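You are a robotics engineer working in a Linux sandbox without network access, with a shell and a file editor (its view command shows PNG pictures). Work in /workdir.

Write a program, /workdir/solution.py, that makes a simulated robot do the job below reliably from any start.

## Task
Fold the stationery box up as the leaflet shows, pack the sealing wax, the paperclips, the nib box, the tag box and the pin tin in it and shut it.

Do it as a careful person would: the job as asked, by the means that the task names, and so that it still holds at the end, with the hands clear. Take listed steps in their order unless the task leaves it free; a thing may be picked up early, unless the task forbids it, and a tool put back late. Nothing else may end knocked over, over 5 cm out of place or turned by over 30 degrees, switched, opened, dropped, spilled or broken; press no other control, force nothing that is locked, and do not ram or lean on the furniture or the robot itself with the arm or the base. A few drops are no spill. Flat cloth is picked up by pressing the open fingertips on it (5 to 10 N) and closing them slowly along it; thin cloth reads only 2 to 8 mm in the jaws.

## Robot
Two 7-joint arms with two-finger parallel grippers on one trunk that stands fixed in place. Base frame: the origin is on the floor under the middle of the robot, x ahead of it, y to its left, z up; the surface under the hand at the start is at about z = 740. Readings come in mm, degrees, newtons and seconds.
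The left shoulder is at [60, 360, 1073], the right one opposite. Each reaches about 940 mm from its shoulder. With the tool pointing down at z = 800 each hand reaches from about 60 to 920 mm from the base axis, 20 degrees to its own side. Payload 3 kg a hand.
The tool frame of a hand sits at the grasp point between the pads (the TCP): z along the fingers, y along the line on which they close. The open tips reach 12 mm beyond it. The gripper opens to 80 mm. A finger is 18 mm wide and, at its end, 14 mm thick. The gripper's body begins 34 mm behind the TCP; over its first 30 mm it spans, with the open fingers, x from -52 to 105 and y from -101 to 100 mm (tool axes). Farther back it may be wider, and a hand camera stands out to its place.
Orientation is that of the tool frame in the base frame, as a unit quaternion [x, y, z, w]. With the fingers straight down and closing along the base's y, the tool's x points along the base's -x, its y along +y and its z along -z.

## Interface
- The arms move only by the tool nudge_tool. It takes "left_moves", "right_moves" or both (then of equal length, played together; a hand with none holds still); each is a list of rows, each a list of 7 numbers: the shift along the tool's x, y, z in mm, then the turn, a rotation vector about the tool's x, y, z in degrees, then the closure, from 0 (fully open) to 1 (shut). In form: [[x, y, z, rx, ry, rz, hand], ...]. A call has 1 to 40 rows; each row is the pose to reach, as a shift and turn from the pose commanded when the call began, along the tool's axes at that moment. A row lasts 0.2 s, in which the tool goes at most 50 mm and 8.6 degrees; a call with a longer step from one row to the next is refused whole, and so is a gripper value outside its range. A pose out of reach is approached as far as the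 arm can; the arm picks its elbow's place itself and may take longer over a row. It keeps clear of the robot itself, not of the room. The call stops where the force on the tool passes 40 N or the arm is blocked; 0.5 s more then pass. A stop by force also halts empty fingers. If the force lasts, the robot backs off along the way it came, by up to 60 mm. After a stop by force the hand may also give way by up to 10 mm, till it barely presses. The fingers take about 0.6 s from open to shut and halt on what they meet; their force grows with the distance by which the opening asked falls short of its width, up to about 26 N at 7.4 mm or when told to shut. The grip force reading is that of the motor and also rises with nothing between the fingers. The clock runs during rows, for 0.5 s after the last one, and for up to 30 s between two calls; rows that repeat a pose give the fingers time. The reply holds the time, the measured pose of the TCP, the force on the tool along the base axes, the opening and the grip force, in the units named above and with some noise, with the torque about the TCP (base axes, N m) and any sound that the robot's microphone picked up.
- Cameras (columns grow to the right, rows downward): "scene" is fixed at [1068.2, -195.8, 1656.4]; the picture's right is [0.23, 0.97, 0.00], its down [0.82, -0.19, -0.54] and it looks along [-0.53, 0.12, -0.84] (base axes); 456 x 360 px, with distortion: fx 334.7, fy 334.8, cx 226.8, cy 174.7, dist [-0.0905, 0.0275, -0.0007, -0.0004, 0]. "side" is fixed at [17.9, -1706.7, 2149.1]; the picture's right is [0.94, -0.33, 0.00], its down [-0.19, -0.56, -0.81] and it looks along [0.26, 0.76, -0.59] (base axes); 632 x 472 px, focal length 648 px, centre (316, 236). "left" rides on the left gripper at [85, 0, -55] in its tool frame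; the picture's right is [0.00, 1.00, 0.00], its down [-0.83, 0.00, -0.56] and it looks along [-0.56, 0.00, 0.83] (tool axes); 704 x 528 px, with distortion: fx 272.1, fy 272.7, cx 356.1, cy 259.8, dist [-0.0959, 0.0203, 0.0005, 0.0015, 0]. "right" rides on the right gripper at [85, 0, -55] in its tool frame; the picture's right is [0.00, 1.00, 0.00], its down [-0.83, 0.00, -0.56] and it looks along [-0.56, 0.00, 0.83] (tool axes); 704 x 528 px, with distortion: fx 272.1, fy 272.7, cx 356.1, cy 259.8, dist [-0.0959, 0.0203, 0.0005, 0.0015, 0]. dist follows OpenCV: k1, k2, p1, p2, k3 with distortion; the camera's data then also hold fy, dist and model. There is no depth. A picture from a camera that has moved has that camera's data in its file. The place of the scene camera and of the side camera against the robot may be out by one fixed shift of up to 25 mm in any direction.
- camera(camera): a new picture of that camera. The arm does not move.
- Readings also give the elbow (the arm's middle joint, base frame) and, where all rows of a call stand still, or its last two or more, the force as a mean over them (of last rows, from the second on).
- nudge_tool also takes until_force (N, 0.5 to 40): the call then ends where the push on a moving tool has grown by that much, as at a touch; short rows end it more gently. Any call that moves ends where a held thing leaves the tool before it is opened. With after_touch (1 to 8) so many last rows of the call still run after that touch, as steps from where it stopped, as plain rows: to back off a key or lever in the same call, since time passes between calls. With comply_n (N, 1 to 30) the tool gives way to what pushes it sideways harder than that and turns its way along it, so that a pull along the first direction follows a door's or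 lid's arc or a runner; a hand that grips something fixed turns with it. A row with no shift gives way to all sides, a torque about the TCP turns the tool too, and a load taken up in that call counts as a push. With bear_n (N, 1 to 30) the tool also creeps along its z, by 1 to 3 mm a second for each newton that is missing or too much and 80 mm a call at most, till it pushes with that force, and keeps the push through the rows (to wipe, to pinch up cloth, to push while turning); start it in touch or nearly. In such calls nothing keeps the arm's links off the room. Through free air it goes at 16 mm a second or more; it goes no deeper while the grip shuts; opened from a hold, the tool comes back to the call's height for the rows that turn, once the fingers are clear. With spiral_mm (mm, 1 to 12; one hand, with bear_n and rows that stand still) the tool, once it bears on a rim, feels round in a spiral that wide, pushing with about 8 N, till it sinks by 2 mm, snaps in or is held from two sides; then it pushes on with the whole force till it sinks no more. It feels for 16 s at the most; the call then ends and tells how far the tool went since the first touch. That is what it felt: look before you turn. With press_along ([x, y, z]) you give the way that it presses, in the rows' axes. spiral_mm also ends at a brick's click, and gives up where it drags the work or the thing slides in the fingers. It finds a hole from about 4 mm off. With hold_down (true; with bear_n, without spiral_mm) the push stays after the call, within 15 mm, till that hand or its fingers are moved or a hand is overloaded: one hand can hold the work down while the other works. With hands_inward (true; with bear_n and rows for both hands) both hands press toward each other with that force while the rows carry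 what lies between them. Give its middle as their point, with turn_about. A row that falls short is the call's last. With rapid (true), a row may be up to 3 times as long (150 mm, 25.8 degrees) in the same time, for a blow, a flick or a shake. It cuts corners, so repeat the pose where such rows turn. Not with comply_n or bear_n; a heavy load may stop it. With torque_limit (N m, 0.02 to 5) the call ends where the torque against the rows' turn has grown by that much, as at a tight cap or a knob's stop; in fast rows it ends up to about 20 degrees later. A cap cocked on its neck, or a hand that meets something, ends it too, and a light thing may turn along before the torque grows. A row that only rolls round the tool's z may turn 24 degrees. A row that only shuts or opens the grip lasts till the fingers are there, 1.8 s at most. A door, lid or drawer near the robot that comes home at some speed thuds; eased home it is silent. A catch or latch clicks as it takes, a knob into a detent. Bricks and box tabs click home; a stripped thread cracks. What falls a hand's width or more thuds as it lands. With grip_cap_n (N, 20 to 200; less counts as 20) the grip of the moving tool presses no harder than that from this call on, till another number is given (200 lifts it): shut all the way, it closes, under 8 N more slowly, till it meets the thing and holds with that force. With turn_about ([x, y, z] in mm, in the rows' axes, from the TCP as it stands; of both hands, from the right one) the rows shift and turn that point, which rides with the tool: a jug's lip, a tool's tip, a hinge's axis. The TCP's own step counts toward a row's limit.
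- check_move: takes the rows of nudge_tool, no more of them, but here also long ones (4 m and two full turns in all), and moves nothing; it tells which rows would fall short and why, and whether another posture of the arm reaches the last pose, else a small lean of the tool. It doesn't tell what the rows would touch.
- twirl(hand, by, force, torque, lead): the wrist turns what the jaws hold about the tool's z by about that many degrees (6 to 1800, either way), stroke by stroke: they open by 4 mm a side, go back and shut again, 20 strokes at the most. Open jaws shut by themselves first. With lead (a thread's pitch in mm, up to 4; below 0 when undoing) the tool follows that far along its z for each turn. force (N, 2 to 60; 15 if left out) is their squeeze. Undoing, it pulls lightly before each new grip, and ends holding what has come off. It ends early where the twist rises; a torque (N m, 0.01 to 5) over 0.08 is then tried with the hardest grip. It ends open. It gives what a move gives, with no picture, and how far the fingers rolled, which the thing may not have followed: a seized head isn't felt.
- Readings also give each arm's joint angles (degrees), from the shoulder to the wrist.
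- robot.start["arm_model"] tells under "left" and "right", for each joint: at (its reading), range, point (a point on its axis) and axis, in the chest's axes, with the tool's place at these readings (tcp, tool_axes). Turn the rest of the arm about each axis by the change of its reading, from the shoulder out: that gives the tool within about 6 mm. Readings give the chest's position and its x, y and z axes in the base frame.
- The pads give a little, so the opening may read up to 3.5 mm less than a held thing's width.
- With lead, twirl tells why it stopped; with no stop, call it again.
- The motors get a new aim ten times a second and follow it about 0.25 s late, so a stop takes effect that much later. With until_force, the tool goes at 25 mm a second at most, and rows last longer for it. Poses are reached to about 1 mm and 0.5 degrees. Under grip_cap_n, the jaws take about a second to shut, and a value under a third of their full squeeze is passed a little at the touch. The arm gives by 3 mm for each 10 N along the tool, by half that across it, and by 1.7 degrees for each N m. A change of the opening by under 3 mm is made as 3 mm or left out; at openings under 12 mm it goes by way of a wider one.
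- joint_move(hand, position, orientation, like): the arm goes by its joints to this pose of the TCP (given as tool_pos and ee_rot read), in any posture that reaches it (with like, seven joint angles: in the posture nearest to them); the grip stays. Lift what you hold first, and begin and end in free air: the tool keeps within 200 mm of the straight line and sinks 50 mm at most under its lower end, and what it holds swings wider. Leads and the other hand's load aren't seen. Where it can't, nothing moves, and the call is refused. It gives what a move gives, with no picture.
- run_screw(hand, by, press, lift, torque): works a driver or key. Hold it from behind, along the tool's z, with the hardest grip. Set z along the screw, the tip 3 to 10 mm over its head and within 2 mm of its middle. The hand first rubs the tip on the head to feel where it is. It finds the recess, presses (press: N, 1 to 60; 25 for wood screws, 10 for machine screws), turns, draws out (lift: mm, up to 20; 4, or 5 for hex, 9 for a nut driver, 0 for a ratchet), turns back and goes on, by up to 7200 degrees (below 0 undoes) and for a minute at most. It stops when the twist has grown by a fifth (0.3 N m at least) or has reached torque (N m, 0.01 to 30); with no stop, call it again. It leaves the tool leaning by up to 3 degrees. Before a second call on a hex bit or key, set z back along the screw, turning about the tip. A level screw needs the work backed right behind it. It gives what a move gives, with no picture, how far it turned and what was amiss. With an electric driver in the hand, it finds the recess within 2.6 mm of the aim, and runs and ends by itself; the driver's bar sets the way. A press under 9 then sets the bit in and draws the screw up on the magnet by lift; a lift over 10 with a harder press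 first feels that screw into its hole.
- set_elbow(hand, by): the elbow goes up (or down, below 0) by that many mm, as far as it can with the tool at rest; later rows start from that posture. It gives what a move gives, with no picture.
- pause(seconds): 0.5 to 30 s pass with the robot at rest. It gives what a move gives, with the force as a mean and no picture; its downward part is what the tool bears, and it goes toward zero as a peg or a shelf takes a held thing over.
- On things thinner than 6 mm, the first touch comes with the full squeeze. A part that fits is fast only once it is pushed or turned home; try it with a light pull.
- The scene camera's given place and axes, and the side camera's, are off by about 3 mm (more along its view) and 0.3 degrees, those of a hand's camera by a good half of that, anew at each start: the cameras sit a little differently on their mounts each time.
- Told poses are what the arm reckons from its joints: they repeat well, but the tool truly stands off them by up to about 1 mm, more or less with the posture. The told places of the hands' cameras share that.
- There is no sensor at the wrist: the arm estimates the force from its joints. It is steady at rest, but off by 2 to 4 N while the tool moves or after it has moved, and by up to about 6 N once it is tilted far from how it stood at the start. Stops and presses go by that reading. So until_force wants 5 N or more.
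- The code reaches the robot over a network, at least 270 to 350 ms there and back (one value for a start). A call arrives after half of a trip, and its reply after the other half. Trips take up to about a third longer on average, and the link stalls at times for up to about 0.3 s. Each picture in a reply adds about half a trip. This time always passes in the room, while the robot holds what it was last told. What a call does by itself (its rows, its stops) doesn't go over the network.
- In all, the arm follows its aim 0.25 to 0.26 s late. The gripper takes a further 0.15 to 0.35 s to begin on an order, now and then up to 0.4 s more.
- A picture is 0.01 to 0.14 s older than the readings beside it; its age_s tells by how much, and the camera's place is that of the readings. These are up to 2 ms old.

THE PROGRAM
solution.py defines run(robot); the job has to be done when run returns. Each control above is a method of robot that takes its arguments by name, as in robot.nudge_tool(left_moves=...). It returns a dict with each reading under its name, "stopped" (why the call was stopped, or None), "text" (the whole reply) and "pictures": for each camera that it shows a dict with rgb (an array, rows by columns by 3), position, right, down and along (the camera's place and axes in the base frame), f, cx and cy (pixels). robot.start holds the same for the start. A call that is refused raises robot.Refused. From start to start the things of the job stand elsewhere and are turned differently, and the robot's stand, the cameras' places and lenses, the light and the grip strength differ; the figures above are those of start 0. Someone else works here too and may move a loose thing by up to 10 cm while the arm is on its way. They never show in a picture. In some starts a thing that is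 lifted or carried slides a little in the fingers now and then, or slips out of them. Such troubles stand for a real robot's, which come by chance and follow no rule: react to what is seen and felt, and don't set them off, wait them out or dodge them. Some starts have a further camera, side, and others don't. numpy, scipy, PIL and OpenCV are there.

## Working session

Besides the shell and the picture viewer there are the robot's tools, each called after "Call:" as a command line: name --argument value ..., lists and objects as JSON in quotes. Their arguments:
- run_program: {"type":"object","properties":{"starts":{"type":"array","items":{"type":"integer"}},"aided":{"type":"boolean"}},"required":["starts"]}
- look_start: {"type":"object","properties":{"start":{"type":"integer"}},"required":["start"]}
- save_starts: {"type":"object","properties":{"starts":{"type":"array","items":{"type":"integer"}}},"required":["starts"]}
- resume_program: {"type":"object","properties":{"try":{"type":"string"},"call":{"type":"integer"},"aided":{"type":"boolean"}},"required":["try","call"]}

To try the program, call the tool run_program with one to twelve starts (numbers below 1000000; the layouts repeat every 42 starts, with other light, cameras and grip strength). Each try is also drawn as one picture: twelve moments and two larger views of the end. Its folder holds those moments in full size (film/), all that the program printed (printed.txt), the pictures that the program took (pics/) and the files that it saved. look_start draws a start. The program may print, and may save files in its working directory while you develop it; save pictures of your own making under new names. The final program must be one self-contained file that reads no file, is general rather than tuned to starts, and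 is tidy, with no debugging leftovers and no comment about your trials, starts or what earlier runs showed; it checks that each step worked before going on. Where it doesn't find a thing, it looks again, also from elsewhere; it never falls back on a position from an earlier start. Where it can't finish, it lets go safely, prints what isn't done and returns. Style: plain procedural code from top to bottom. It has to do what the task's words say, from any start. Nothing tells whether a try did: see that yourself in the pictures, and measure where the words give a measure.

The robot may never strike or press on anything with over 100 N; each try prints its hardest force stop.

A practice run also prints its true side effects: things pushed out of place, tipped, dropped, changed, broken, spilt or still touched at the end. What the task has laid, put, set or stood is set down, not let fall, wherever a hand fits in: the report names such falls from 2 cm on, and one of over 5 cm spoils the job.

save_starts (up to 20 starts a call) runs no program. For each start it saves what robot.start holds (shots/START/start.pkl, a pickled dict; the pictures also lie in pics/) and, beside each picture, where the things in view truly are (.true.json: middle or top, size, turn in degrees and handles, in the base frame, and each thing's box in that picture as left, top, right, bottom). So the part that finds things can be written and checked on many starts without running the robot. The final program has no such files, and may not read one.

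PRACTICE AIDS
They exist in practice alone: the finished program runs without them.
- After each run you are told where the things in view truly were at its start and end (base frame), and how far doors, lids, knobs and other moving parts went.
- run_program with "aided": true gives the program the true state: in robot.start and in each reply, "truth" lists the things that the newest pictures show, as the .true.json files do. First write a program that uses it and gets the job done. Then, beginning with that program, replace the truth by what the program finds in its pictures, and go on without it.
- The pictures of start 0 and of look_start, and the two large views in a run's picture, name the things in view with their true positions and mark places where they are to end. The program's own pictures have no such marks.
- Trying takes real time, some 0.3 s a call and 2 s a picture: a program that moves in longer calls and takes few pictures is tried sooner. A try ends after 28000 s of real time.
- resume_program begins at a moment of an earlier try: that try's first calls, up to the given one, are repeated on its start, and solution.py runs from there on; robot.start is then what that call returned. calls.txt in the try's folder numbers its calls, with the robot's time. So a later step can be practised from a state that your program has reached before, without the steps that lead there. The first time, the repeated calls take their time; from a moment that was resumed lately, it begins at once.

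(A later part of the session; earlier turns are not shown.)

```bash
cd /workdir && cat src/30_motion.py src/40_things.py
```

```text
# ------------------------------------------------------------------ motion

TIP = vec(0, 0, 12)
GRIP_FORCE = 25
HOME_POSTURE = vec(5, -4, 10, 133, 0, 51, 15)


def attitude(camera, toward=EX, lean=0):
    """Tool axes with the fingers down and the camera on one side, the hand leaning over."""
    return turn(np.cross(UP, toward), lean) @ np.column_stack([camera, np.cross(camera, UP), -UP])


def corner(axes, direction, width=0):
    """The corner of the fingertips that lies farthest in a direction."""
    corners = [vec(x, y * (14 + width / 2), 12) for x in (-9, 9) for y in (-1, 1)]
    return max(corners, key=lambda point: direction @ axes @ point)


def touching(point, axes, width=0, part=TIP):
    """The pose that puts a part of the fingers at a point of the box frame."""
    origin, box_axes = frame_of(job.box)
    return Pose(origin + box_axes @ (point - axes @ part), box_axes @ axes, width)


def standing(point, axes, width):
    """The pose that stands the fingertips on the flat card around a point."""
    lowest = (axes @ (corner(axes, -UP, width) - TIP))[2]
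    return touching(point + (CARD - lowest) * UP, axes, width)


def raised(pose, by):
    return pose._replace(position=pose.position + by * UP)


def above(pose, height):
    return raised(pose, max(0, TABLE + height - pose.position[2]))


def hand_at(end):
    """The hand on whose side an end of the box lies."""
    return 'left' if (frame_of(job.box)[1] @ end)[1] > 0 else 'right'


def near_side():
    return -EX * np.sign(frame_of(job.box)[1][0, 0])


def measured(hand):
    return Pose(vec(*job.reply[hand + '_tool_pos']),
                Rotation.from_quat(job.reply[hand + '_ee_rot']).as_matrix(),
                job.reply[hand + '_grip_width'])


def sync(*hands):
    """Takes the measured poses as the commanded ones; the hands must be free of load."""
    for hand in hands:
        job.aim[hand] = measured(hand)._replace(width=job.aim[hand].width)


def poses_along(hand, path, step):
    """Poses about a step apart along the path. Quick moves ease into each of its poses.

    In a half turn the camera goes round the outside, as the wrist cannot turn it inward.
    """
    poses, start = [], job.aim[hand]
    for end in path:
        way = end.position - start.position
        twist = Rotation.from_matrix(end.axes @ start.axes.T).as_rotvec(degrees=True)
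        halfway = turn(twist, 0.5) @ start.axes
        if np.linalg.norm(twist) > 120 and SIDE_OF[hand] * halfway[1, 0] < -0.5:
            twist -= 360 * unit(twist)
        count = int(max(np.linalg.norm(way) / step, np.linalg.norm(twist) / min(step, 8))) + 1
        paces = [1] * count
        if step >= 15 and np.linalg.norm(way) > 5:
            paces[-1:] = 0.55, 0.27, 0.13, 0.05
        poses += [Pose(start.position + part * way, turn(twist, part) @ start.axes, end.width)
                  for part in np.cumsum(paces) / count]
        start = end
    return poses


def row_to(pose, start):
    shift = start.axes.T @ (pose.position - start.position)
    twist = Rotation.from_matrix(start.axes.T @ pose.axes).as_rotvec(degrees=True)
    return [float(value) for value in (*shift, *twist, max(1 - pose.width / 80, 0))]


def move_both(paths, step=44, rest=0, **options):
    """Moves the hands along their paths; returns whether a touch that was felt for ended it."""
    tracks = {hand: poses_along(hand, path, step) for hand, path in paths.items()}
    count = max(map(len, tracks.values())) + rest
    for first in range(0, count, 40):
        part = {hand: (poses + count * poses[-1:])[first:min(first + 40, count)]
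                for hand, poses in tracks.items()}
        rows = {hand + '_moves': [row_to(pose, job.aim[hand]) for pose in poses]
                for hand, poses in part.items()}
        try:
            job.reply = job.robot.nudge_tool(**rows, **options)
        except job.robot.Refused as refusal:
            raise Trouble(refusal) from None
        job.aim.update({hand: poses[-1] for hand, poses in part.items()})
        job.clicks += job.reply['text'].count('click')
        why = job.reply['stopped'] or ('out of reach' if 'out of reach' in job.reply['text'] else '')
        if why:
            sync(*SIDE_OF)
            if 'as much as was asked' in why:
                return True
            wait(1)
            raise (Slip if 'left the tool' in why else Trouble)(why)
    return False


def move(hand, *path, **options):
    return move_both({hand: path}, **options)


def squeeze(hand, pose, **options):
    """Moves a hand that has card in its fingers while the other hand holds the box down.

    Card that gives way ends the move and the other hand's push, so both are taken up again.
    """
    holding = job.aim[other(hand)]
    for _ in range(4):
        try:
            return move(hand, pose, **options)
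        except Slip:
            move(other(hand), holding, step=1.5)
    raise Trouble('the fingers keep losing their hold')


def set_width(hand, width):
    """Opens or shuts the fingers, going on if springy card ends the call early."""
    for _ in range(3):
        try:
            move(hand, job.aim[hand]._replace(width=width), rest=3)
            return measured(hand).width
        except Trouble:
            continue
    raise Trouble('the fingers are blocked')


def wait(seconds):
    job.reply = job.robot.pause(seconds=seconds)
    job.clicks += job.reply['text'].count('click')


def attempt(action, *arguments):
    """Does a step and tells whether it ran to its end."""
    try:
        action(*arguments)
    except Trouble as trouble:
        print(f'A step broke off: {trouble}.')
        return False
    return True


def press(hand, pose, force):
    """Sets the fingertips down gently and leaves them pressing with about that force."""
    move(hand, raised(pose, 4), step=30, rest=1)
    sync(hand)
    unloaded, depth = job.reply[hand + '_force'][2], force / 2.5
    for _ in range(3):
        move(hand, raised(pose, -depth), step=1.5, rest=1)
        missing = force - (job.reply[hand + '_force'][2] - unloaded)
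        if abs(missing) < 3:
            break
        depth += np.clip(missing / 2.4, -4, 4)
    if abs(measured(hand).position[2] - pose.position[2]) > 4:
        raise Trouble('the fingers did not land on the card')


def lower(hand, pose):
    """Comes down to the pose, feeling for what is in the way; tells how far it stayed over it."""
    move(hand, raised(pose, 5), step=5, until_force=11)
    move(hand, pose, step=2, until_force=11)
    return job.aim[hand].position[2] - pose.position[2]


def let_go(hand):
    set_width(hand, measured(hand).width + 7)
    move(hand, raised(job.aim[hand], 30), step=8)


def release(hand):
    """Lets go of the card, or sets a thing down on what lies under it, if the hand holds either."""
    if job.aim[hand].width == 0 and measured(hand).width > 1.5:
        if measured(hand).width > 14:
            lower(hand, raised(job.aim[hand], TABLE + 16 - job.aim[hand].position[2]))
        let_go(hand)


def other(hand):
    return 'left' if hand == 'right' else 'right'


def home_of(hand, clear_of=None):
    """A pose from which the camera overlooks the work, out of the way of the other hand's pose."""
    side = SIDE_OF[hand]
    out = max(230, side * clear_of.position[1] + 350) if clear_of else 230
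    return Pose(vec(540, side * out, TABLE + 265), attitude(-EX), 80)


def over_the_box():
    return np.vstack(solids_of('box', job.box))[:, 2].max() - TABLE + 35


def passing_height(start, end):
    """A height at which the fingers, and a thing in them, pass over the box on this way."""
    corners = np.vstack(solids_of('box', job.box))
    gaps = np.linalg.norm((corners[:, None] - np.linspace(start, end, 20))[..., :2], axis=2)
    return corners[gaps.min(axis=1) < 125, 2].max(initial=TABLE + 20) - TABLE + 35


def go_home():
    """Empties the hands and lifts them clear to their homes; a hand far out comes in last."""
    for hand in SIDE_OF:
        release(hand)
    for rise in (max(130, over_the_box()), 230, 265):
        high = {hand: above(job.aim[hand], rise) for hand in SIDE_OF}
        try:
            move_both({hand: [pose] if abs(pose.position[1]) > 300 else [pose, home_of(hand)]
                       for hand, pose in high.items()})
            move_both({hand: [home_of(hand)] for hand in SIDE_OF})
            break
        except Trouble:
            continue
    else:
        raise Trouble('the hands cannot get clear')
    for hand in SIDE_OF:
        if np.abs(job.reply[hand + '_joint angles'] - HOME_POSTURE).max() > 25:
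            job.reply = job.robot.joint_move(
                hand=hand, position=home_of(hand).position.tolist(), like=HOME_POSTURE.tolist(),
                orientation=Rotation.from_matrix(home_of(hand).axes).as_quat().tolist())
    sync(*SIDE_OF)


def hover(poses):
    """Brings the hands over their poses and makes sure that the box is still under them."""
    move_both({hand: [above(pose, 100)] for hand, pose in poses.items()})
    sync(*poses)
    before = frame_of(job.box)[0]
    look()
    if np.linalg.norm(frame_of(job.box)[0] - before) > 15:
        raise Trouble('the box has moved')


# ---------------------------------------------------- things and the table

EASY_REACH = 770
TRAVEL_HEIGHT = 220


def from_shoulder(hand, points):
    return (points - vec(60, 360 * SIDE_OF[hand], 0)) * vec(1, 1, 0)


def survey(ahead=0):
    """Views of the whole table from three poses of each hand."""
    views = []
    for x, y, z, outward in ((480, 250, 350, False), (600, 260, 300, True), (520, 230, 265, False)):
        move_both({hand: [Pose(vec(x + ahead, 60 + side * y, TABLE + z),
                               attitude(side * EY if outward else -EX), 80)]
                   for hand, side in SIDE_OF.items()}, rest=1)
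        views += [take_view(hand) for hand in SIDE_OF]
    return views


def find_everything():
    for ahead in (0, -60, 30):
        views = survey(ahead)
        try:
            find_blank(views)
        except Trouble as trouble:
            print(f'Looking again: {trouble}.')
            continue
        find_table(views)
        find_things(views, THINGS)
        if len(job.things) == len(THINGS):
            return
    raise Trouble('the blank or one of the things cannot be found')


def look_from_home(expected=None):
    """Measures the box and the loose things, from further poses if one is not in view."""
    go_home()
    missing = find_things(look(expected), [name for name in THINGS if name not in job.packed])
    if missing:
        missing = find_things(survey(), missing)
        go_home()
    if missing:
        raise Trouble(f'the {missing[0]} cannot be found')


def look_down(hand, name):
    """Measures, from three poses around the hand's place, how the thing and its neighbours lie."""
    spot, views = job.aim[hand].position, []
    for ahead, outward in ((55, 0), (-30, -130), (-30, 140)):
        position = vec(spot[0] + ahead, spot[1] + SIDE_OF[hand] * outward, TABLE + TRAVEL_HEIGHT)
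        reach = from_shoulder(hand, position)
        pose = Pose(position - reach + unit(reach) * np.clip(np.linalg.norm(reach), 340, EASY_REACH - 20),
                    attitude(-EX), 80)
        move_both({hand: [above(job.aim[hand], TRAVEL_HEIGHT), pose],
                   other(hand): [home_of(other(hand), pose)]}, rest=1)
        views.append(take_view(hand))
    if abs(in_box(spot)[:2]).max() < 130:
        measure_box(views)
    find_things(views, [neighbour for neighbour, state in job.things.items()
                        if np.linalg.norm((frame_of(state)[0] - spot)[:2]) < 130])
    if find_things(views, [name], tumbled=True):
        look_from_home()


def room_for_hand(pose, obstacles):
    """How far the hand keeps from the obstacles as it comes straight down to the pose."""
    return room_between([np.vstack([solid, solid + 150 * UP]) for solid in hand_solids(pose)], obstacles)


def reaching(hand, point, camera):
    """Tool axes for a point on the table: upright, or leaning back if the point is far off."""
    reach = from_shoulder(hand, point)
    inward = -camera @ unit(reach)
    lean = max(np.linalg.norm(reach) - EASY_REACH, 0) / 3.3 / max(abs(inward), 0.1)
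    return attitude(camera, camera, np.sign(inward) * min(lean, 22 if inward > 0 else 32))


def best_grip(hand, name, ways):
    """The best grip on a thing, with the fingers closing along one of those of its axes."""
    middle, thing_axes = frame_of(job.things[name])
    corners, obstacles = solids_of(name, job.things[name])[0], obstacles_to(name)
    if name == 'pin tin':
        cameras, shares = [turn(UP, angle) @ EX for angle in range(0, 360, 10)], [0]
    else:
        cameras = [sign * unit(np.cross(UP, thing_axes[:, way])) for way in ways for sign in (1, -1)
                   if abs(thing_axes[2, way]) < 0.8]
        shares = [0, 0.5, -0.5]
    grips = [Grip(-np.inf, -np.inf, 0, None)]
    for camera, share, spare in product(cameras, shares, (14, 7)):
        axes = reaching(hand, middle, camera)
        size, span = np.ptp(corners @ axes[:, 1]), np.ptp(corners @ camera)
        comfort = camera @ unit(vec(-1, SIDE_OF[hand], 0))
        if comfort < -0.26 or size > 66:
            continue
        tips = middle + share * (span - 28) * camera + (9 * abs(axes[2, 0]) - 5) * UP
        pose = Pose(tips - axes @ TIP, axes, size + spare)
        room = room_for_hand(pose, obstacles)
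        headroom = at_points(job.to_obstacle, np.vstack(hand_solids(pose))).min()
        score = (20 * min(room, 2) + 5 * min(room, 8) + min(headroom, 30) + 10 * comfort + 3 * spare
                 - 60 * abs(axes[2, 0]) - 50 * abs(share) - size / 4 - 40 * abs(thing_axes[2] @ (
                     np.round(thing_axes.T @ axes[:, 1]))))
        grips.append(Grip(score, room, size, pose))
    return max(grips, key=lambda grip: grip.score)


def is_level(name):
    return abs(frame_of(job.things[name])[1][2, 2]) > 0.99


def come_over(hand, pose):
    move_both({hand: [above(job.aim[hand], TRAVEL_HEIGHT), above(pose, TRAVEL_HEIGHT)],
               other(hand): [home_of(other(hand), pose)]})


def pick(hand, name, ways):
    """Comes down over the thing, looking at it on the way, and grips it."""
    grip = best_grip(hand, name, ways)
    come_over(hand, grip.pose._replace(width=80))
    for height in (55, 40):
        sync(hand)
        state = fit_thing([take_view(hand)], name, [job.things[name]])
        if not state or np.linalg.norm(frame_of(state)[0] - frame_of(job.things[name])[0]) > 12:
            raise Trouble(f'the {name} has moved')
        job.things[name] = state
        grip = best_grip(hand, name, ways)
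        if grip.room < -3:
            raise Trouble(f'there is no room for the fingers beside the {name}')
        move(hand, raised(grip.pose, height))
    if lower(hand, grip.pose) > 5:
        raise Trouble(f'a finger met something beside the {name}')
    if abs(set_width(hand, 0) + 1 - grip.size) > (4 if is_level(name) else grip.size - 14):
        set_width(hand, grip.pose.width)
        raise Trouble(f'the {name} is not square in the fingers')


def carry(hand, *path):
    move_both({hand: path, other(hand): [home_of(other(hand), path[-1])]}, step=36)
    sync(hand)
    check_load(hand)


def check_load(hand):
    if measured(hand).width < 14:
        raise Trouble('a thing has slipped from the fingers')


def put_aside(hand, name, busy):
    """Carries the thing low over the table to the nearest free place within easy reach."""
    radius = np.hypot(*THINGS[name][:2]) / 2
    reach = np.linalg.norm(from_shoulder(hand, GRID), axis=2)
    lacking = np.max([radius + 12 - distance_to(busy), radius + 20 - job.to_edge,
                      radius + 30 - distance_to(footprint(others_than(name))),
                      130 - job.to_obstacle, 380 - reach, reach + 40 - EASY_REACH,
                      150 - SIDE_OF[hand] * GRID[..., 1], np.zeros(reach.shape)], axis=0)
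    way = np.linalg.norm(GRID - frame_of(job.things[name])[0], axis=2)
    place = GRID.reshape(-1, 3)[np.argmin(50 * lacking + way)] + THINGS[name][2] / 2 * UP
    pick(hand, name, (0, 1, 2))
    start = job.aim[hand]
    end = start._replace(position=start.position + place - frame_of(job.things[name])[0])
    hanging = 0 if is_level(name) else 35
    height = passing_height(start.position, end.position) + hanging
    carry(hand, above(raised(start, 10), height), above(end, height), raised(end, 20 + hanging))
    lower(hand, end)
    let_go(hand)


def shove(hand, name):
    """Slides the thing under the fingertips to where it has more room, or tips it off its edge."""
    middle, axes = frame_of(job.things[name])
    corners, obstacles = solids_of(name, job.things[name])[0], obstacles_to(name)

    def gain(way):
        room = sum(min(room_between([corners + by * way], obstacles), 25) for by in (8, 16, 28))
        return room + 30 * abs(way @ axes[:, 2]) + 0.1 * at_points(job.to_edge, corners + 28 * way).min()

    way = max((turn(UP, angle) @ EX for angle in range(0, 360, 15)), key=gain)
    top = vec(*middle[:2], corners[:, 2].max()) + TIP - 5 * way
    pose = max((Pose(top, attitude(camera), 0) for camera in (-EX, SIDE_OF[hand] * EY)),
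               key=lambda pose: room_for_hand(pose, obstacles))
    come_over(hand, pose)
    move(hand, raised(pose, 35))
    lower(hand, raised(pose, middle[2] - corners[:, 2].max()))
    pressing = raised(job.aim[hand], -2.5)
    move(hand, pressing, pressing._replace(position=pressing.position + 35 * way), step=3,
         until_force=22)


def handle(hand, name, busy, place=None):
    """Packs the thing, puts it aside or shoves it, whichever can be done; then looks at it."""
    middle, axes = frame_of(job.things[name])
    on_its_edge = abs(axes[2, 2]) < 0.3 and abs(in_box(middle)[:2]).max() > SIDE_X
    job.packed.discard(name)
    if place is not None and can_pack(hand, name):
        attempt(pack, hand, name, place)
    elif best_grip(hand, name, (0, 1, 2)).room > -1 and not on_its_edge:
        attempt(put_aside, hand, name, busy)
    else:
        attempt(shove, hand, name)
    release(hand)
    look_down(hand, name)


def room_for_folding(state):
    """The cells that the card and the hands take up while a blank in that place is folded."""
    flat = {key: state[key] for key in BOX_STEPS}
    lanes = [in_base(flat, [x * near_side() + y * EY for x, y in product(*spans)])
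             for spans in (((-45, 45), (-310, 365)), ((45, 190), (-175, 365)))]
    return footprint(lanes) | (distance_to(footprint(solids_of('box', flat))) < 35)


def make_room(busy):
    """Puts aside the things that lie in the busy cells."""
    for _ in range(16):
        names = [name for name, state in job.things.items()
                 if (footprint(solids_of(name, state)) & busy).any()]
        if not names:
            return
        name = max(names, key=lambda name: abs(job.things[name]['y']))
        handle('left' if job.things[name]['y'] > 0 else 'right', name, busy)
    raise Trouble('there is no room to fold the box')
```

```bash
cd /workdir && cat src/45_blank.py src/50_fold.py
```

```text
# -------------------------------------------------------- placing the blank

DRAG_POINTS = np.array([(0., -65., 0.), (0., 210., 0.)])


def working_place():
    """Where the blank lies square between the arms, well on the table and in the open."""
    def cost(state):
        support = at_points(job.to_edge, in_base(
            state, [(x, y, 0) for x in (-SIDE_X, SIDE_X) for y in (-180, 300)])).min()
        room = job.to_obstacle[footprint(solids_of('box', state))].min()
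        return (abs(state['x'] - 570) + 5 * abs(state['yaw'] - square) + 10 * max(25 - support, 0)
                + 1.5 * max(55 - support, 0) * (state['x'] < 630) + 3 * max(80 - room, 0))

    square = 180 * round(job.box['yaw'] / 180)
    return min(({'x': x, 'y': -70 * cos_sin(square)[0], 'yaw': square + askew}
                for x in range(500, 700, 10) for askew in range(-8, 9, 2)), key=cost)


def strokes_to(goal):
    """Drags that take the blank to the goal, and the cells that it sweeps on the way.

    While one of the two drag points is moved, the other trails after it.
    """
    state, strokes, solids = job.box, [], []
    for _ in range(8):
        ends = in_base(state, DRAG_POINTS)
        ways = in_base(goal, DRAG_POINTS) - ends
        lengths = np.linalg.norm(ways, axis=1)
        if lengths.max() < 10:
            break
        pulling = ways @ unit(ends[1] - ends[0]) * (-1, 1)
        end = np.argmax(lengths + 0.4 * pulling - 1000 * (at_points(job.to_edge, ends) < 30))
        way = ways[end] * min(1, 170 / lengths[end])
        for _ in range(10):
            ends = in_base(state, DRAG_POINTS)
            ends[end] += way / 10
            along = unit(ends[1] - ends[0])
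            x, y, _ = ends[end] - DRAG_POINTS[end][1] * along
            state = {'x': x, 'y': y, 'yaw': np.degrees(np.arctan2(-along[0], along[1]))}
            solids += solids_of('box', state)
        strokes.append((DRAG_POINTS[end], way, state))
    return strokes, footprint(solids)


def drag(point, way, outcome):
    """Drags a point of the blank under a lightly pressing fingertip, allowing for its slip."""
    hand = hand_at(point)
    stance = point, attitude(near_side(), unit(near_side() + unit(point)), 15), 0
    hover({hand: standing(*stance), other(hand): home_of(other(hand), standing(*stance))})
    press(hand, standing(*stance), 8)
    move(hand, job.aim[hand]._replace(position=job.aim[hand].position + 1.12 * way), step=9, rest=1)
    job.box = outcome


def place_blank():
    goal = working_place()
    for _ in range(14):
        make_room(room_for_folding(goal) | (distance_to(strokes_to(goal)[1]) < 15))
        strokes, _ = strokes_to(goal)
        if not strokes:
            return
        attempt(drag, *strokes[0])
        look_from_home()
    raise Trouble('the blank does not slide into place')


# ----------------------------------------------------------------- folding

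SETTING_TIME = 5.5
EDGE_HEIGHTS = 0.2, 0.8, -0.2, 1.4, 0.5
HEEL, TOE = vec(-9, 0, 12), vec(9, 0, 12)

# A finger's way behind the rising lid: back wall's angle, lid's angle, distance along the lid.
LID_WAY = ((11, 1, 144), (20, 2, 142), (30, 8, 139), (45, 12, 135), (60, 15, 130), (75, 20, 130),
           (88, 24, 135))


def on_arc(hinge, out, axes, radius, angle):
    """The pose with the leading corner of the fingertips on an arc about a hinge.

    Near the table's edge the arc starts higher, so that the corner does not catch on that.
    """
    cos, sin = cos_sin(angle)
    to_edge = at_points(job.to_edge, in_base(job.box, [hinge + radius * out]))[0]
    height = job.edge_height + np.interp(abs(to_edge), (20, 30), (0.9, 0))
    point = hinge + radius * (cos * out + sin * UP) + height * max(cos, 0) * UP
    return touching(point, axes, part=corner(axes, -out - UP))


def reach_edge(hand, hinge, out, axes, length):
    pose = on_arc(hinge, out, axes, length + 6, 0)
    move(hand, raised(pose, 8), step=20, rest=1)
    sync(hand)
    move(hand, pose, step=3, rest=1)


def lift_edge(hand, hinge, out, axes, length, angle):
    """Pushes a fingertip's corner into the edge of a flat panel and lifts the panel by it."""
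    reach_edge(hand, hinge, out, axes, length)
    move(hand, on_arc(hinge - 8 * out, out, axes, length, 0), step=3, rest=1)
    move(hand, *(on_arc(hinge - np.interp(a, (34, 60), (8, 4.5)) * out, out, axes, length, a)
                 for a in np.linspace(0, angle, angle // 5 + 2)), step=6, rest=1)
    move(hand, on_arc(hinge, out, axes, length + 12, angle), step=10)


def fold_up(panel, hand, hinge, out, axes, length, angle, stance):
    """Bends a flat panel up and over to the angle while the other hand holds the card down."""
    holder = other(hand)
    hover({holder: standing(*stance), hand: on_arc(hinge, out, axes, length + 6, 0)})
    press(holder, standing(*stance), 23)
    lift_edge(hand, hinge, out, axes, length, 34)
    look({panel: max(job.box.get(panel, 0), 10)})
    reach_edge(hand, hinge, out, axes, length)
    arc = [on_arc(hinge, out, axes, length - np.interp(a, (60, 110), (6, 8)), a)
           for a in np.linspace(2, angle, angle // 6 + 1)]
    move(hand, arc[0], step=3)
    move(hand, *arc[1:], step=7)
    wait(SETTING_TIME)
    move(hand, *(on_arc(hinge, out, axes, length - 8, a) for a in (130, 110, 90)),
         on_arc(hinge, out, axes, length + 12, 35), step=14)


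def fold_side(out):
    if out @ near_side() > 0:
        lean, stance = 22, (-25 * out + 70 * EY, attitude(-out), 80)
    else:
        lean, stance = 15, (-45 * out + 45 * EY, attitude(EY, EY, 20), 80)
    fold_up(panel_name('side', out), hand_at(-EY), SIDE_X * out - 66 * EY, out,
            attitude(near_side(), -EY, lean), SIDE_LENGTH, 158, stance)
    job.box.update({panel_name(kind, out): -19 for kind in ('front ear', 'back ear')})


def fold_wing(out):
    if out @ near_side() > 0:
        lean, stance = 22, (-20 * out + 116 * EY, attitude(-out), 80)
    else:
        lean, stance = 15, (-50 * out + 155 * EY, attitude(-EY, -EY, 20), 80)
    fold_up(panel_name('wing', out), hand_at(EY), WING_X * out + 254 * EY, out,
            attitude(near_side(), EY, lean), WING_LENGTH, 158, stance)


def fold_flap():
    """Leaves the flap short of square, so that it will press on the front wall and hold the lid."""
    fold_up('flap', hand_at(EY), FLAP_Y * EY, EY, attitude(EY, near_side(), 15), FLAP_LENGTH, 134,
            (155 * EY, attitude(-EY, -EY, 12), 80))


def on_ear(out, end, angle):
    """The pose that pushes on the outer face of an ear standing at that angle."""
    axes = attitude(near_side(), unit(3 * out + 10 * end), 21)
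    up, inward = (turn(np.cross(UP, out), 5) @ way for way in (UP, -out))
    cos, sin = cos_sin(angle)
    radius = np.interp(angle, (0, 89, 90, 140), (48, 44, 26, 30))
    point = (SIDE_X * out + EAR_Y * end + CARD / 2 * UP + 16 * up
             + radius * (sin * inward + cos * end) + CARD / 2 * (sin * end - cos * inward))
    return touching(point, axes, part=corner(axes, UP - end + (-out if angle < 90 else out)))


def fold_ears(kind, end):
    hand, holder = hand_at(end), hand_at(-end)
    stance = -155 * end, attitude(-end, -end, 15), 72
    hover({holder: standing(*stance), hand: on_ear(near_side(), end, -40)})
    press(holder, standing(*stance), 16)
    for out in (near_side(), -near_side()):
        path = [on_ear(out, end, angle) for angle in range(-40, 151, 10)]
        move(hand, above(path[0], 85), path[0])
        move(hand, *path, step=10)
        wait(SETTING_TIME)
        move(hand, *path[-2:8:-2], raised(path[8], 55), step=14)


def on_inner_wall(front, bend, radius):
    """A point on the outer face of the inner wall, which is bent that far from the front wall."""
    def way(angle):
        return turn(-EX, angle) @ -EY

    return (-WALL_Y * EY + CARD / 2 * UP + WALL_LENGTH * way(front)
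            + ROLL_WIDTH * way(front + min(88, bend - 12))
            + radius * way(front + bend) + CARD / 2 * way(front + bend - 90))


def square_sides(hand):
    """Pushes both sides upright again, so that the front wall can roll over their ears."""
    axes = attitude(-EY, -EY, 15)
    for out in (-near_side(), near_side()):
        outside, upright = (touching(x * out + vec(0, -62, 36), axes,
                                     part=corner(axes, -out) * vec(0, 1, 1)) for x in (118, 98))
        move(hand, above(outside, 95), outside)
        move(hand, upright, step=3, rest=3)
        move(hand, outside, above(outside, 95), step=14)


def raise_front_wall():
    """Lifts the inner wall's edge, then pushes the front wall up and the inner wall over the ears."""
    hand, holder = hand_at(-EY), hand_at(EY)
    stance = 50 * EY, attitude(EY, EY, 12), 80
    edge = -131 * EY, -EY, attitude(-EY, near_side(), 16), 52.5
    hover({holder: standing(*stance), hand: on_arc(*edge, 0)})
    press(holder, standing(*stance), 23)
    square_sides(hand)
    move(hand, above(on_arc(*edge, 0), 80))
    lift_edge(hand, *edge, 60)
    look({'roll': 18})
    leaning = attitude(-EY, -EY, 22)
    move(hand, touching(vec(0, -192, 50), leaning, part=HEEL),
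         touching(vec(0, -188, 12), leaning, part=HEEL))
    move(hand, *(touching(on_inner_wall(front, bend, radius), attitude(-EY, -EY, lean),
                          part=HEEL if bend < 100 else TOE)
                 for front, bend, radius, lean in (
                     (0, 25, 34, 22), (5, 42, 31, 22), (20, 48, 31, 22), (45, 48, 31, 22),
                     (70, 50, 32, 22), (82, 55, 33, 22), (84, 70, 36, 22), (84, 85, 40, 20),
                     (84, 96, 44, 15), (84, 110, 27, 10), (84, 125, 27, 10), (84, 140, 27, 10))),
         step=4)
    wait(2)
    axes = attitude(-EY, -EY, 10)
    move(hand, *(touching(on_inner_wall(80, bend, 30), axes, part=TOE) for bend in (130, 100, 60)),
         touching(vec(0, -70, 110), axes), step=10)


def pushing_inner_wall(front, bend, radius, width):
    """The pose with the inner finger on the inner wall and the other outside the front wall."""
    axes = attitude(near_side())
    inner_finger = vec(0, axes[1, 1] * (width / 2 + 14 * (bend <= 92)), 12)
    return touching(on_inner_wall(front, bend, radius), axes, width, inner_finger)


def pushing_front_wall(y, z, lean, width):
    """The pose with the outer finger's pad at that place and the other over the inner wall."""
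    axes = attitude(near_side(), -EY, lean)
    return touching(vec(0, y, z), axes, width, vec(0, -np.sign(axes[1, 1]) * width / 2, 12))


def way_astride():
    """The way that brings the fingers astride the front wall, with the inner wall rolled down.

    An inner wall that has been rolled before is too limp to take the front wall up with it.
    """
    if job.rolled:
        return [pushing_front_wall(*place) for place in (
            (-125, 28, 28, 80), (-106, 33, 28, 80), (-96, 39, 28, 80), (-86, 42, 28, 80),
            (-86, 42, 28, 46), (-86, 42, 0, 41), (-86, 31, 0, 38))]
    return [pushing_inner_wall(*place) for place in (
        (52, 60, 43, 60), (55, 85, 43, 60), (70, 88, 43, 60), (88, 92, 44, 60), (88, 110, 33, 55),
        (88, 130, 35, 45))]


def lock_inner_wall():
    """Straddles the front wall, squeezes the inner wall down and rocks it till its tabs click."""
    hand, holder = hand_at(-EY), hand_at(EY)
    stance = 105 * EY, attitude(EY, EY, 15), 30
    start, *way = way_astride()
    hover({holder: standing(*stance), hand: above(start, 125)})
    press(holder, standing(*stance), 12)
    move(hand, start, step=15)
    try:
        for pose in (*way, pushing_inner_wall(88, 150, 38, 32)):
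            squeeze(hand, pose, step=5, rest=1)
        job.rolled = True
        squeeze(hand, pushing_front_wall(-83, 16, 0, 22), step=3)
        squeeze(hand, pushing_front_wall(-75, 16, 0, 0), step=2, rest=8)
        for leans in ((10, -4), (12, -5), (14, -6), (16, -6), (16, -6)):
            for lean in leans:
                squeeze(hand, pushing_front_wall(-76, 16, lean, 0), step=1, rest=3)
            if job.clicks >= 2:
                return
        raise Trouble('the tabs did not click')
    finally:
        set_width(hand, 28 if job.clicks else 80)
        if not job.clicks:
            move(hand, pushing_front_wall(-108, max(in_box(job.aim[hand].position)[2], 30), 0, 80),
                 step=5)


def on_lid(back, lid, radius, inside=-CARD / 2):
    """A point that far along the lid and that far inside it, with its hinges at these angles."""
    return (WALL_Y * EY + CARD / 2 * UP + turn(EX, back) @ (WALL_LENGTH * EY)
            + turn(EX, back + lid) @ vec(0, radius, inside))


def behind_lid(back, lid, radius):
    return touching(on_lid(back, lid, radius), attitude(EY, EY, 22), part=HEEL)


def on_side_wall():
    return touching(SIDE_X * near_side() + vec(0, -46, 33), attitude(-EY, -EY, 30), 24)


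def pinch(hand, pose):
    move(hand, raised(pose, 35), step=30)
    move(hand, pose, step=8)
    if not 1.5 < set_width(hand, 0) < 6:
        raise Trouble('the fingers missed the card')


def lift_lid(hand):
    """Lifts the lid off the table by a wing, so that a finger can get behind it."""
    def on_wing(back, lid, lean, inside=24, width=0):
        return touching(WING_X * near_side() + on_lid(back, lid, 110, inside),
                        attitude(EY, EY, lean), width, vec(0, 0, 2))

    move(hand, above(on_wing(0, 0, 12, width=32), 100))
    pinch(hand, on_wing(0, 0, 12, width=32))
    move(hand, on_wing(5, 8, 5), on_wing(15, 15, -3), on_wing(28, 18, -10), on_wing(40, 18, -15),
         step=8)
    wait(4)
    move(hand, on_wing(24, 10, -8), step=8)
    set_width(hand, 32)
    move(hand, on_wing(24, 10, -8, 70, 32), above(on_wing(24, 10, -8, 70, 32), 190),
         above(behind_lid(6, 0, 168), 190))


def raise_back_wall():
    hand, holder = hand_at(EY), hand_at(-EY)
    hover({holder: on_side_wall(), hand: above(behind_lid(6, 0, 168), over_the_box())})
    pinch(holder, on_side_wall())
    if job.box.get('back', 0) < 12:
        lift_lid(hand)
    move(hand, behind_lid(6, 0, 168))
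    move(hand, *(behind_lid(*place) for place in LID_WAY), step=8, rest=3)
    move(hand, *(behind_lid(*place) for place in LID_WAY[:0:-1]), step=14)
    set_width(holder, 24)


def fold(action, angles, *arguments):
    """Repeats a folding step till it runs to its end and the cameras find its panels at the angles.

    Each time the fingertip meets the card's edge at another height. Card cannot stay much beyond
    these angles, though a panel that is seen edge on may look so.
    """
    for height in EDGE_HEIGHTS:
        job.edge_height = height
        make_room(room_for_folding(job.box))
        smooth = attempt(action, *arguments)
        look_from_home(angles)
        job.box.update({panel: min(job.box[panel], angle + 4) for panel, angle in angles.items()})
        wrong = [panel for panel, angle in angles.items() if job.box[panel] < angle - 12]
        if smooth and not wrong:
            return
    if wrong:
        raise Trouble(f"the {wrong[0].rstrip('+-')} panel does not stay folded")


def fold_box():
    far_then_near = -near_side(), near_side()
    for out in far_then_near:
        fold(fold_side, {panel_name('side', out): 88}, out)
    for kind, end in (('front ear', -EY), ('back ear', EY)):
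        fold(fold_ears, {kind + '+': 88, kind + '-': 88}, kind, end)
    fold(raise_front_wall, {'front': 51, 'roll': 55, 'inner': 17})
    fold(lock_inner_wall, {'front': 90, 'roll': 80, 'inner': 99})
    if not job.clicks:
        raise Trouble('the tabs do not click home')
    for out in far_then_near:
        fold(fold_wing, {panel_name('wing', out): 91}, out)
    fold(fold_flap, {'flap': 78})
    fold(raise_back_wall, {'back': 42, 'lid': 6})
```

```bash
cd /workdir && cat src/60_pack.py src/90_run.py; cat dev.py; cat m_drop.py; cat build.py; cat brief.sh; ls; ls runs | tail -20
```

```text
# ---------------------------------------------------- packing and shutting

# In the order of packing: the thing's axis along which it is gripped, how far beyond the middle
# of the box it goes, and its y in the front row and in the back row.
PLACES = {
    'tag box': (1, 45, (-25, 29)),
    'pin tin': (1, 43, (-38, 42)),
    'sealing wax': (1, -37, (0, 4)),
    'nib box': (0, -36, (-43, 47)),
    'paperclips': (0, -34, (-41, 45)),
}


def toward_lid(name):
    return in_box(frame_of(job.things[name])[0])[1]


def packing_plan():
    """The place for each thing. Things from behind the lid go in the front row."""
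    rows = {}
    for pair in (('tag box', 'pin tin'), ('nib box', 'paperclips')):
        rows.update(zip(sorted(pair, key=toward_lid), (1, 0)))
    rows['sealing wax'] = rows['nib box']
    return {name: -x * near_side() + ys[rows[name]] * EY + (CARD + THINGS[name][2] / 2) * UP
            for name, (_, x, ys) in PLACES.items()}


def can_pack(hand, name):
    grip = best_grip(hand, name, PLACES[name][:1])
    return is_level(name) and grip.room > -1 and grip.pose.axes[2, 2] < -0.999


def pack(hand, name, place):
    """Brings the thing in over the hand's own end of the box and sets it down on the floor."""
    own_end = EY if hand == hand_at(EY) else -EY
    axes = frame_of(job.box)[1] @ attitude(near_side() if name == 'sealing wax' else own_end)
    obstacles = obstacles_to(name)
    pick(hand, name, PLACES[name][:1])
    start = job.aim[hand]
    load = (solids_of(name, job.things[name])[0] - start.position) @ start.axes @ axes.T
    positions = [in_base(job.box, place + by * EY) - load.mean(axis=0) for by in (0, -2, 2, -4, 4)]
    end = Pose(max(positions, key=lambda at: min(room_between([at + load], obstacles), 3.5)), axes, 0)
    path = [above(end, 84)]
    if abs(in_box(start.position)[:2]).max() > SIDE_X:
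        path.insert(0, end._replace(position=in_base(job.box, place * EX + 145 * own_end)))
    height = passing_height(start.position, path[0].position)
    carry(hand, above(start, height), above(path[0], height), path[-1])
    if lower(hand, end) > 15:
        raise Trouble(f'the {name} does not go down into its place')
    check_load(hand)
    let_go(hand)
    job.packed.add(name)


def is_packed(name, place):
    """Whether the thing was set down and lies at its place, clear of where wings and flap go."""
    corners = in_box(solids_of(name, job.things[name])[0])
    return (name in job.packed and is_level(name) and abs(corners.mean(axis=0) - place).max() < 7.5
            and abs(corners[:, 0]).max() < 89 and corners[:, 1].min() > -68)


def pack_things():
    plan = packing_plan()
    for _ in range(24):
        left = [name for name, place in plan.items() if not is_packed(name, place)]
        if not left:
            return
        inside = [name for name in left if abs(toward_lid(name)) < WALL_Y]
        name = max(inside, key=lambda name: job.things[name]['z']) if inside else left[0]
        hand = hand_at((toward_lid(name) - WALL_Y) * EY)
        handle(hand, name, room_for_folding(job.box), plan[name])
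    raise Trouble(f'the {left[0]} is not in its place in the box')


def on_flap(lid, flap, radius):
    """The pose that pushes on the flap's outer face while the back wall stands upright."""
    point = on_lid(90, lid, LID_LENGTH, 0) + turn(EX, 90 + lid + flap) @ vec(0, radius, -CARD / 2)
    return touching(point, attitude(-EY, -EY, 28), part=HEEL)


def shut_lid():
    """One hand brings the lid over and presses it shut; the other tucks the flap in."""
    hand, helper = hand_at(EY), hand_at(-EY)
    hover({helper: on_side_wall(), hand: behind_lid(14, 1, 160)})
    pinch(helper, on_side_wall())
    move(hand, behind_lid(*LID_WAY[1]))
    move(hand, *(behind_lid(*place) for place in LID_WAY[2:]), behind_lid(90, 40, 135), step=9)
    set_width(helper, 24)
    waiting = touching(vec(0, -150, 85), attitude(-EY, -EY, 28))
    clear = job.aim[helper].position - 35 * job.aim[helper].axes[:, 2]
    move(helper, job.aim[helper]._replace(position=clear), waiting, step=20)
    move(hand, behind_lid(90, 55, 125), behind_lid(90, 65, 108), behind_lid(90, 71, 95), step=5)
    look({'back': 90, 'lid': 70})
    move_both({hand: [behind_lid(90, 71, 95)], helper: [on_flap(71, 55, 28)]}, step=12)
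    move(helper, on_flap(71, 90, 24), on_flap(71, 110, 24), step=3)
    move_both({hand: [behind_lid(90, lid, 95) for lid in range(72, 80)],
               helper: [on_flap(lid, 181 - lid, 24) for lid in range(72, 80)]}, step=4, rest=1)
    move(helper, touching(vec(0, -100, 66), attitude(-EY, -EY, 28)), step=5)
    move_both({hand: [behind_lid(90, lid, 95) for lid in (84, 88, 91, 94.5)]}, step=2.5)
    wait(SETTING_TIME)
    move(hand, raised(job.aim[hand], 20), step=4)


def shut_box():
    look_from_home()
    for _ in range(4):
        attempt(shut_lid)
        job.box.update(back=60, lid=30)
        go_home()
        wait(3)
        look({'back': 88, 'lid': 90})
        if job.box['back'] + job.box['lid'] > 172:
            return
    raise Trouble('the lid does not stay shut')


# ------------------------------------------------------------------ the job

def begin(robot):
    job.robot, job.reply = robot, robot.start
    job.aim = {hand: measured(hand) for hand in SIDE_OF}
    job.table_tint, job.mount, job.things, job.packed = {}, {}, {}, set()
    job.clicks, job.rolled = 0, False
    job.box = dict.fromkeys(BOX_STEPS, 0)
    move_both({hand: [job.aim[hand]] for hand in SIDE_OF}, grip_cap_n=GRIP_FORCE)


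def run(robot):
    begin(robot)
    stages = {'finding the things': find_everything, 'placing the blank': place_blank,
              'folding the box': fold_box, 'packing it': pack_things, 'shutting it': shut_box}
    try:
        for what, stage in list(stages.items()):
            stage()
            del stages[what]
        print('The box is folded, packed and shut.')
    except (Trouble, robot.Refused) as trouble:
        print(f"Stopped, because {trouble}. Not done: {', '.join(stages)}.")
        with suppress(Trouble, robot.Refused):
            go_home()


# ======================= practice-only hooks
import pickle, base64, time, sys, traceback
np.set_printoptions(suppress=True,linewidth=200,formatter={'float_kind':lambda x:f'{x:.1f}'})
D=SimpleNamespace(thing={},n=0,truth={},fresh={},looks=[],states={},pics=[],taken=0)
def print(*a):
    with open('log.txt','a') as f: f.write(' '.join(map(str,a))+'\n')
KNOWN={'stops so far'}|{h+k for h in SIDE_OF for k in('_tool_pos','_ee_rot','_force','_still pressing with','_mean force','_moment','_grip_width','_grip_force','_joint angles','_elbow'," joints allow a turn about the tool's z of")}|{'t','chest position','chest axes'}
NAMES={'left side':'side-','right side':'side+','left front ear':'front ear-','right front ear':'front ear+','left back ear':'back ear-','right back ear':'back ear+','front wall':'front','wall top':'roll','inner wall':'inner','back wall':'back','lid':'lid','lid flap':'flap','left lid wing':'wing-','right lid wing':'wing+'}
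def short(k): return {'front ear+':'fe+','front ear-':'fe-','back ear+':'be+','back ear-':'be-'}.get(k,k)
def fmt(s): return ' '.join(f'{short(k)}={v:.0f}' if k not in('x','y','yaw','z') else f'{v:.1f}' for k,v in s.items())
def true_state(tr):
    tr={t['name'].replace('stationery box ',''):t for t in tr.values()}; s={}
    if 'stationery box' in tr:
        c=np.array(tr['stationery box']['centre'][:2]); P={'back wall':(0,81.5),'front wall':(0,-81.5),'left side':(-96.5,0),'right side':(96.5,0)}
        a=np.array([(0,0)]+[P[n] for n in P if n in tr],float); b=np.array([c]+[tr[n]['pivot'][:2] for n in P if n in tr],float); a0=a-a.mean(0);b0=b-b.mean(0)
        yaw=np.degrees(np.arctan2((a0[:,0]*b0[:,1]-a0[:,1]*b0[:,0]).sum(),(a0*b0).sum())) if len(a)>2 else tr['stationery box']['yaw']
        c=b.mean(0)-turn(UP,yaw)[:2,:2]@a.mean(0); s={'x':c[0],'y':c[1],'yaw':yaw}
        if tr['stationery box']['tilt']: s['tilt']=tr['stationery box']['tilt']
    s.update({NAMES[n]:tr[n]['now'] for n in NAMES if n in tr}); return s
class Proxy:
    def __init__(s,r): s.r=r; s.start=r.start; s.Refused=r.Refused; s.last={}
    def __getattr__(s,name):
        def call(**k):
            r=getattr(s.r,name)(**k); D.n+=1
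            tr={t['name']:t for t in r.get('truth') or []}; D.truth.update(tr)
            if name=='camera': D.fresh.update(tr); D.pics.append(D.taken); D.taken+=1; return r
            if name=='check_move': return r
            D.fresh=dict(tr); D.pics=[]
            with open('joints.txt','a') as f: f.write(f"{D.n} {[r[h+k_] for k_ in('_joint angles','_elbow','_tool_pos') for h in SIDE_OF]}\n")
            fr=[f for f in traceback.extract_stack()[:-1] if f.name not in('move','move_both','call','<genexpr>')][-2:]
            line=f"  {D.n} {r['t']:.0f}s {'>'.join(f.name for f in fr)}"
            for h in SIDE_OF:
                f=np.array(r[h+'_force'])
                if (h+'_moves' in k or name=='pause' or np.linalg.norm(f)>32) and hasattr(job,'box'):
                    o,A=frame_of(job.box); R=Rotation.from_quat(r[h+'_ee_rot']).as_matrix()
                    line+=f" |{h[0]} {A.T@(r[h+'_tool_pos']+12*R[:,2]-o)} F{np.round(A.T@f).astype(int)}"+(f" w{r[h+'_grip_width']:.0f}" if r[h+'_grip_width']>1 else '')+(f" g{r[h+'_grip_force']:.0f}" if fr[-1].name=='set_width' else '')
            st=true_state(tr); ch={k_:v for k_,v in st.items() if abs(v-s.last.get(k_,0))>=1.5}
            if {'x','y','yaw'}&set(ch): ch={**{k_:st[k_] for k_ in('x','y','yaw')},**ch}
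            s.last.update(ch); print(line,'|',fmt(ch))
            for n in THINGS:
                if n not in tr: continue
                c=np.array(tr[n]['centre']); h=min(SIDE_OF,key=lambda h:np.linalg.norm(c-r[h+'_tool_pos'])); R=Rotation.from_quat(r[h+'_ee_rot']).as_matrix()
                held=np.linalg.norm(c-r[h+'_tool_pos'])<40 and r[h+'_grip_force']>8 and r[h+'_grip_width']>10
                now=np.array([*(R.T@(c-r[h+'_tool_pos']) if held else c-[0,0,TABLE]),tr[n]['tilt']]); was=D.thing.get(n)
                if was and was[0]==held and abs(now-was[1]).max()<2.5: continue
                if was: print('   ~' if was[0]==held else '   =',D.n,n,'held' if held else 'free',now,*(['was',was[1]] if was[0]==held else []))
                D.thing[n]=held,now
            extra=[l for l in r['text'].split('\n') if l.split(':')[0] not in KNOWN]
            if extra: print('   !',D.n,[e[:230] for e in extra])
            return r
        return call
def wrap(name):
    def deco(f):
        g=globals()[name]; globals()[name]=lambda *a,**k:f(g,*a,**k)
    return deco
@wrap('take_view')
def _(g,hand):
    v=g(hand); v.k=D.taken-1; v.w=measured(hand).width; return v
def keep(kind,views,**k):
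    D.looks.append(dict(kind=kind,n=D.n,pics=[v.k for v in views],widths=[v.w for v in views],truth=dict(D.fresh),tint=job.table_tint,mount=job.mount,**k)); pickle.dump(D.looks,open('looks.pkl','wb'))
@wrap('measure_box')
def _(g,views,expected=None,*a):
    before=dict(job.box); st=true_state(D.fresh); t=time.process_time()
    keep('box',views,before=before,expected=expected,true=st)
    try: r=g(views,expected,*a)
    except Trouble as e:
        print('LOOK failed',e); r=None
        if not USE_TRUTH: raise
    keys=['x','y','yaw',*(expected or {})]
    err={k:(job.box[k]-st[k]+180)%360-180 for k in keys if k in st and k in job.box}
    print(f"LOOK {D.n} {fmt({k:job.box.get(k,0) for k in keys})}"+(f" ERR {fmt(err)}" if err else ''),f'{time.process_time()-t:.1f}s')
    if USE_TRUTH: job.box={**job.box,**(expected or {}),**{k:v for k,v in st.items() if k!='tilt' and(abs(v)>3 or k in job.box)}}
    return r
@wrap('find_things')
def _(g,views,names,tumbled=False):
    keep('things',views,names=list(names),box=dict(job.box),things=dict(job.things),tumbled=tumbled)
    old={n:dict(s) for n,s in job.things.items()}; t0=time.process_time(); r=g(views,names,tumbled); o=[]
    for n in names:
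        if n in r: o.append(n+' MISSING'); continue
        s=job.things[n]; t=D.fresh.get(n); c,A=frame_of(s); tilt=np.degrees(np.arccos(min(abs(A[2,2]),1)))
        e=t and np.array([*(c-t['centre']),tilt-min(t['tilt'],180-t['tilt'])])
        if tumbled or n not in old or np.hypot(s['x']-old[n]['x'],s['y']-old[n]['y'])>6 or (t and abs(e).max()>4): o.append(f"{n} {in_box(c)} yaw{(s['yaw']-job.box['yaw'])%180:.0f} tilt{tilt:.0f}"+(f' err{e}' if t else ''))
    if o: print('SEEN' if tumbled else 'THINGS',D.n,'; '.join(o),f'{time.process_time()-t0:.1f}s')
    return r
@wrap('look_down')
def _(g,*a,**k):
    r=g(*a,**k); mark('down'); return r
for _n in ('pack','put_aside','shove'):
    @wrap(_n)
    def _(g,hand,name,*a,_n=_n):
        print('DO',D.n,_n,hand,name,in_box(frame_of(job.things[name])[0])); return g(hand,name,*a)
def mark(tag):
    print('MARK',D.n,f"{job.reply['t']:.0f}s",tag,*[np.round(job.reply[h+'_joint angles']).astype(int)[[0,2,4]] for h in SIDE_OF])
    D.states[D.n]={k:(np.float16(v) if isinstance(v,np.ndarray) and v.size>1000 and v.dtype!=bool else v) for k,v in vars(job).items() if k not in('robot','reply','aim')}
    D.states[D.n]['aim']={h:tuple(p) for h,p in job.aim.items()}
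    D.states[D.n]=pickle.loads(pickle.dumps(D.states[D.n]))
    pickle.dump(D.states,open('states.pkl','wb'))
@wrap('look_from_home')
def _(g,*a,**k):
    r=g(*a,**k); mark([f.name for f in traceback.extract_stack()][-3]); return r
_run=run
def run(robot):
    try:
        if RESUME is None and 'main' not in globals(): return _run(Proxy(robot))
        p=Proxy(robot)
        if RESUME:
            import zlib
            D.n,st=pickle.loads(zlib.decompress(base64.b64decode(RESUME)))
            if 'left_tool_pos' not in p.start: p.start=p.pause(seconds=.5)
            for n_,s_ in st['things'].items(): s_['z']=max(s_['z'],THINGS[n_][2]/2)
        begin(p)
        if RESUME:
            vars(job).update({k:(np.float64(v) if isinstance(v,np.ndarray) and v.dtype==np.float16 else v) for k,v in st.items()}); job.aim={h:Pose(*v) for h,v in job.aim.items()}
        main()
    except Exception: print(traceback.format_exc())
import random
D.drop=None; D.dropped=set()
@wrap('poses_along')
def _(g,hand,path,step):
    p=g(hand,path,step)
    if D.drop and step==36 and hand==D.drop[0]:
        near=[k for k,q in enumerate(p) if abs(in_box(q.position)[0])<130 and -120<in_box(q.position)[1]<250]
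        k=max(near[int(D.drop[1]*len(near))]-2,0); w=measured(hand).width+10
        print('   ~ DROP at',in_box(p[min(k+2,len(p)-1)].position))
        p=p[:k]+[q._replace(width=w) for q in p[k:]+p[-1:]*3]+p[-1:]*8
    return p
@wrap('pack')
def _(g,hand,name,*a):
    D.drop=None
    if name not in D.dropped:
        D.dropped.add(name); r=random.Random(int(job.box['x']*1000)+len(D.dropped))
        if r.random()<.8: D.drop=hand,r.random()*.95
    try: return g(hand,name,*a)
    finally: D.drop=None
#!/usr/bin/env python3
"""build.py [final] [truth] [main=file] [from=run:call]"""
import sys,glob,pickle,base64,zlib
a=dict((x.split('=')+[1])[:2] for x in sys.argv[1:])
s=''.join(open(f).read() for f in sorted(glob.glob('/workdir/src/*.py')))
if 'final' not in a:
    s+=open('/workdir/dev.py').read()+f"USE_TRUTH={'truth' in a}\n"; r=None
    if 'from' in a:
        d,n=a['from'].split(':'); st=pickle.load(open(glob.glob(f'/workdir/runs/{d}*')[0]+'/states.pkl','rb'))
        r=base64.b64encode(zlib.compress(pickle.dumps((int(n),st[int(n)]))))
    s+=f'RESUME={r!r}\n'
    if 'main' in a: s+=open(a['main']).read()
compile(s,'s','exec'); open('/workdir/solution.py','w').write(s)
import ast,builtins
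src=''.join(open(f).read() for f in sorted(glob.glob('/workdir/src/*.py'))); import symtable
top=symtable.symtable(src,'s','exec'); known={x.get_name() for x in top.get_symbols() if x.is_assigned() or x.is_imported() or x.is_namespace()}; used=set()
def walk(t):
    for x in t.get_symbols():
        if x.is_referenced() and (x.is_global() or t is top): used.add(x.get_name())
    for c in t.get_children(): walk(c)
walk(top)
if used-known-set(dir(builtins)): print('UNDEFINED',used-known-set(dir(builtins)))
if known-used-{'run'}: print('unused',known-used-{'run'})
long=[k+1 for k,l in enumerate(src.split('\n')) if len(l)>105]
if long: print('long lines',long)
#!/bin/bash
for d in $(ls -d /workdir/runs/* | sort -V | tail -${1:-1}); do echo "## $d"; grep -E "${2:-^   [!~]|MARK|Trying|broke off|Stopped|Error|Refused|HELD|MISSING|folded,|failed}" $d/log.txt | sed -e 's/approached as far as the arm can//' -e 's/; the commanded pose.*//' -e 's/ \[[-0-9 ]*\] \[[-0-9 ]*\]$//' | cut -c1-170 | awk '/^MARK/{printf "%s:%s ",$2,substr($4,1,5);m=1;next}{if(m)print "";m=0;print}'; echo; done
brief.sh
build.py
data.py
dev.py
ed.py
errs.sh
exp.py
exp_049.py
exp_056.py
exp_059.py
exp_061.py
exp_070.py
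exp_front.py
exp_front2.py
exp_sides.py
geo.py
last.sh
lay.py
lib.py
lib_old.py
lifts.py
m_arm.py
m_drag.py
m_drop.py
m_edge.py
m_front.py
m_lock.py
m_pack.py
m_slip.py
m_tip.py
m_under.py
mk.sh
mont.py
packopt.py
pics
runs
shots
solution.py
src
src_077
src_091
start0
summ.py
th.py
tl.py
tp.py
tt.py
tv.py
tw.py
083_start2
084_start2
085_start6
085_start7
085_start8
085_start9
086_start2
087_start2
088_start2
089_start2
090_start6
091_start2
091_start22
091_start38
091_start6
092_start0
093_start10
093_start2
093_start22
093_start38
```

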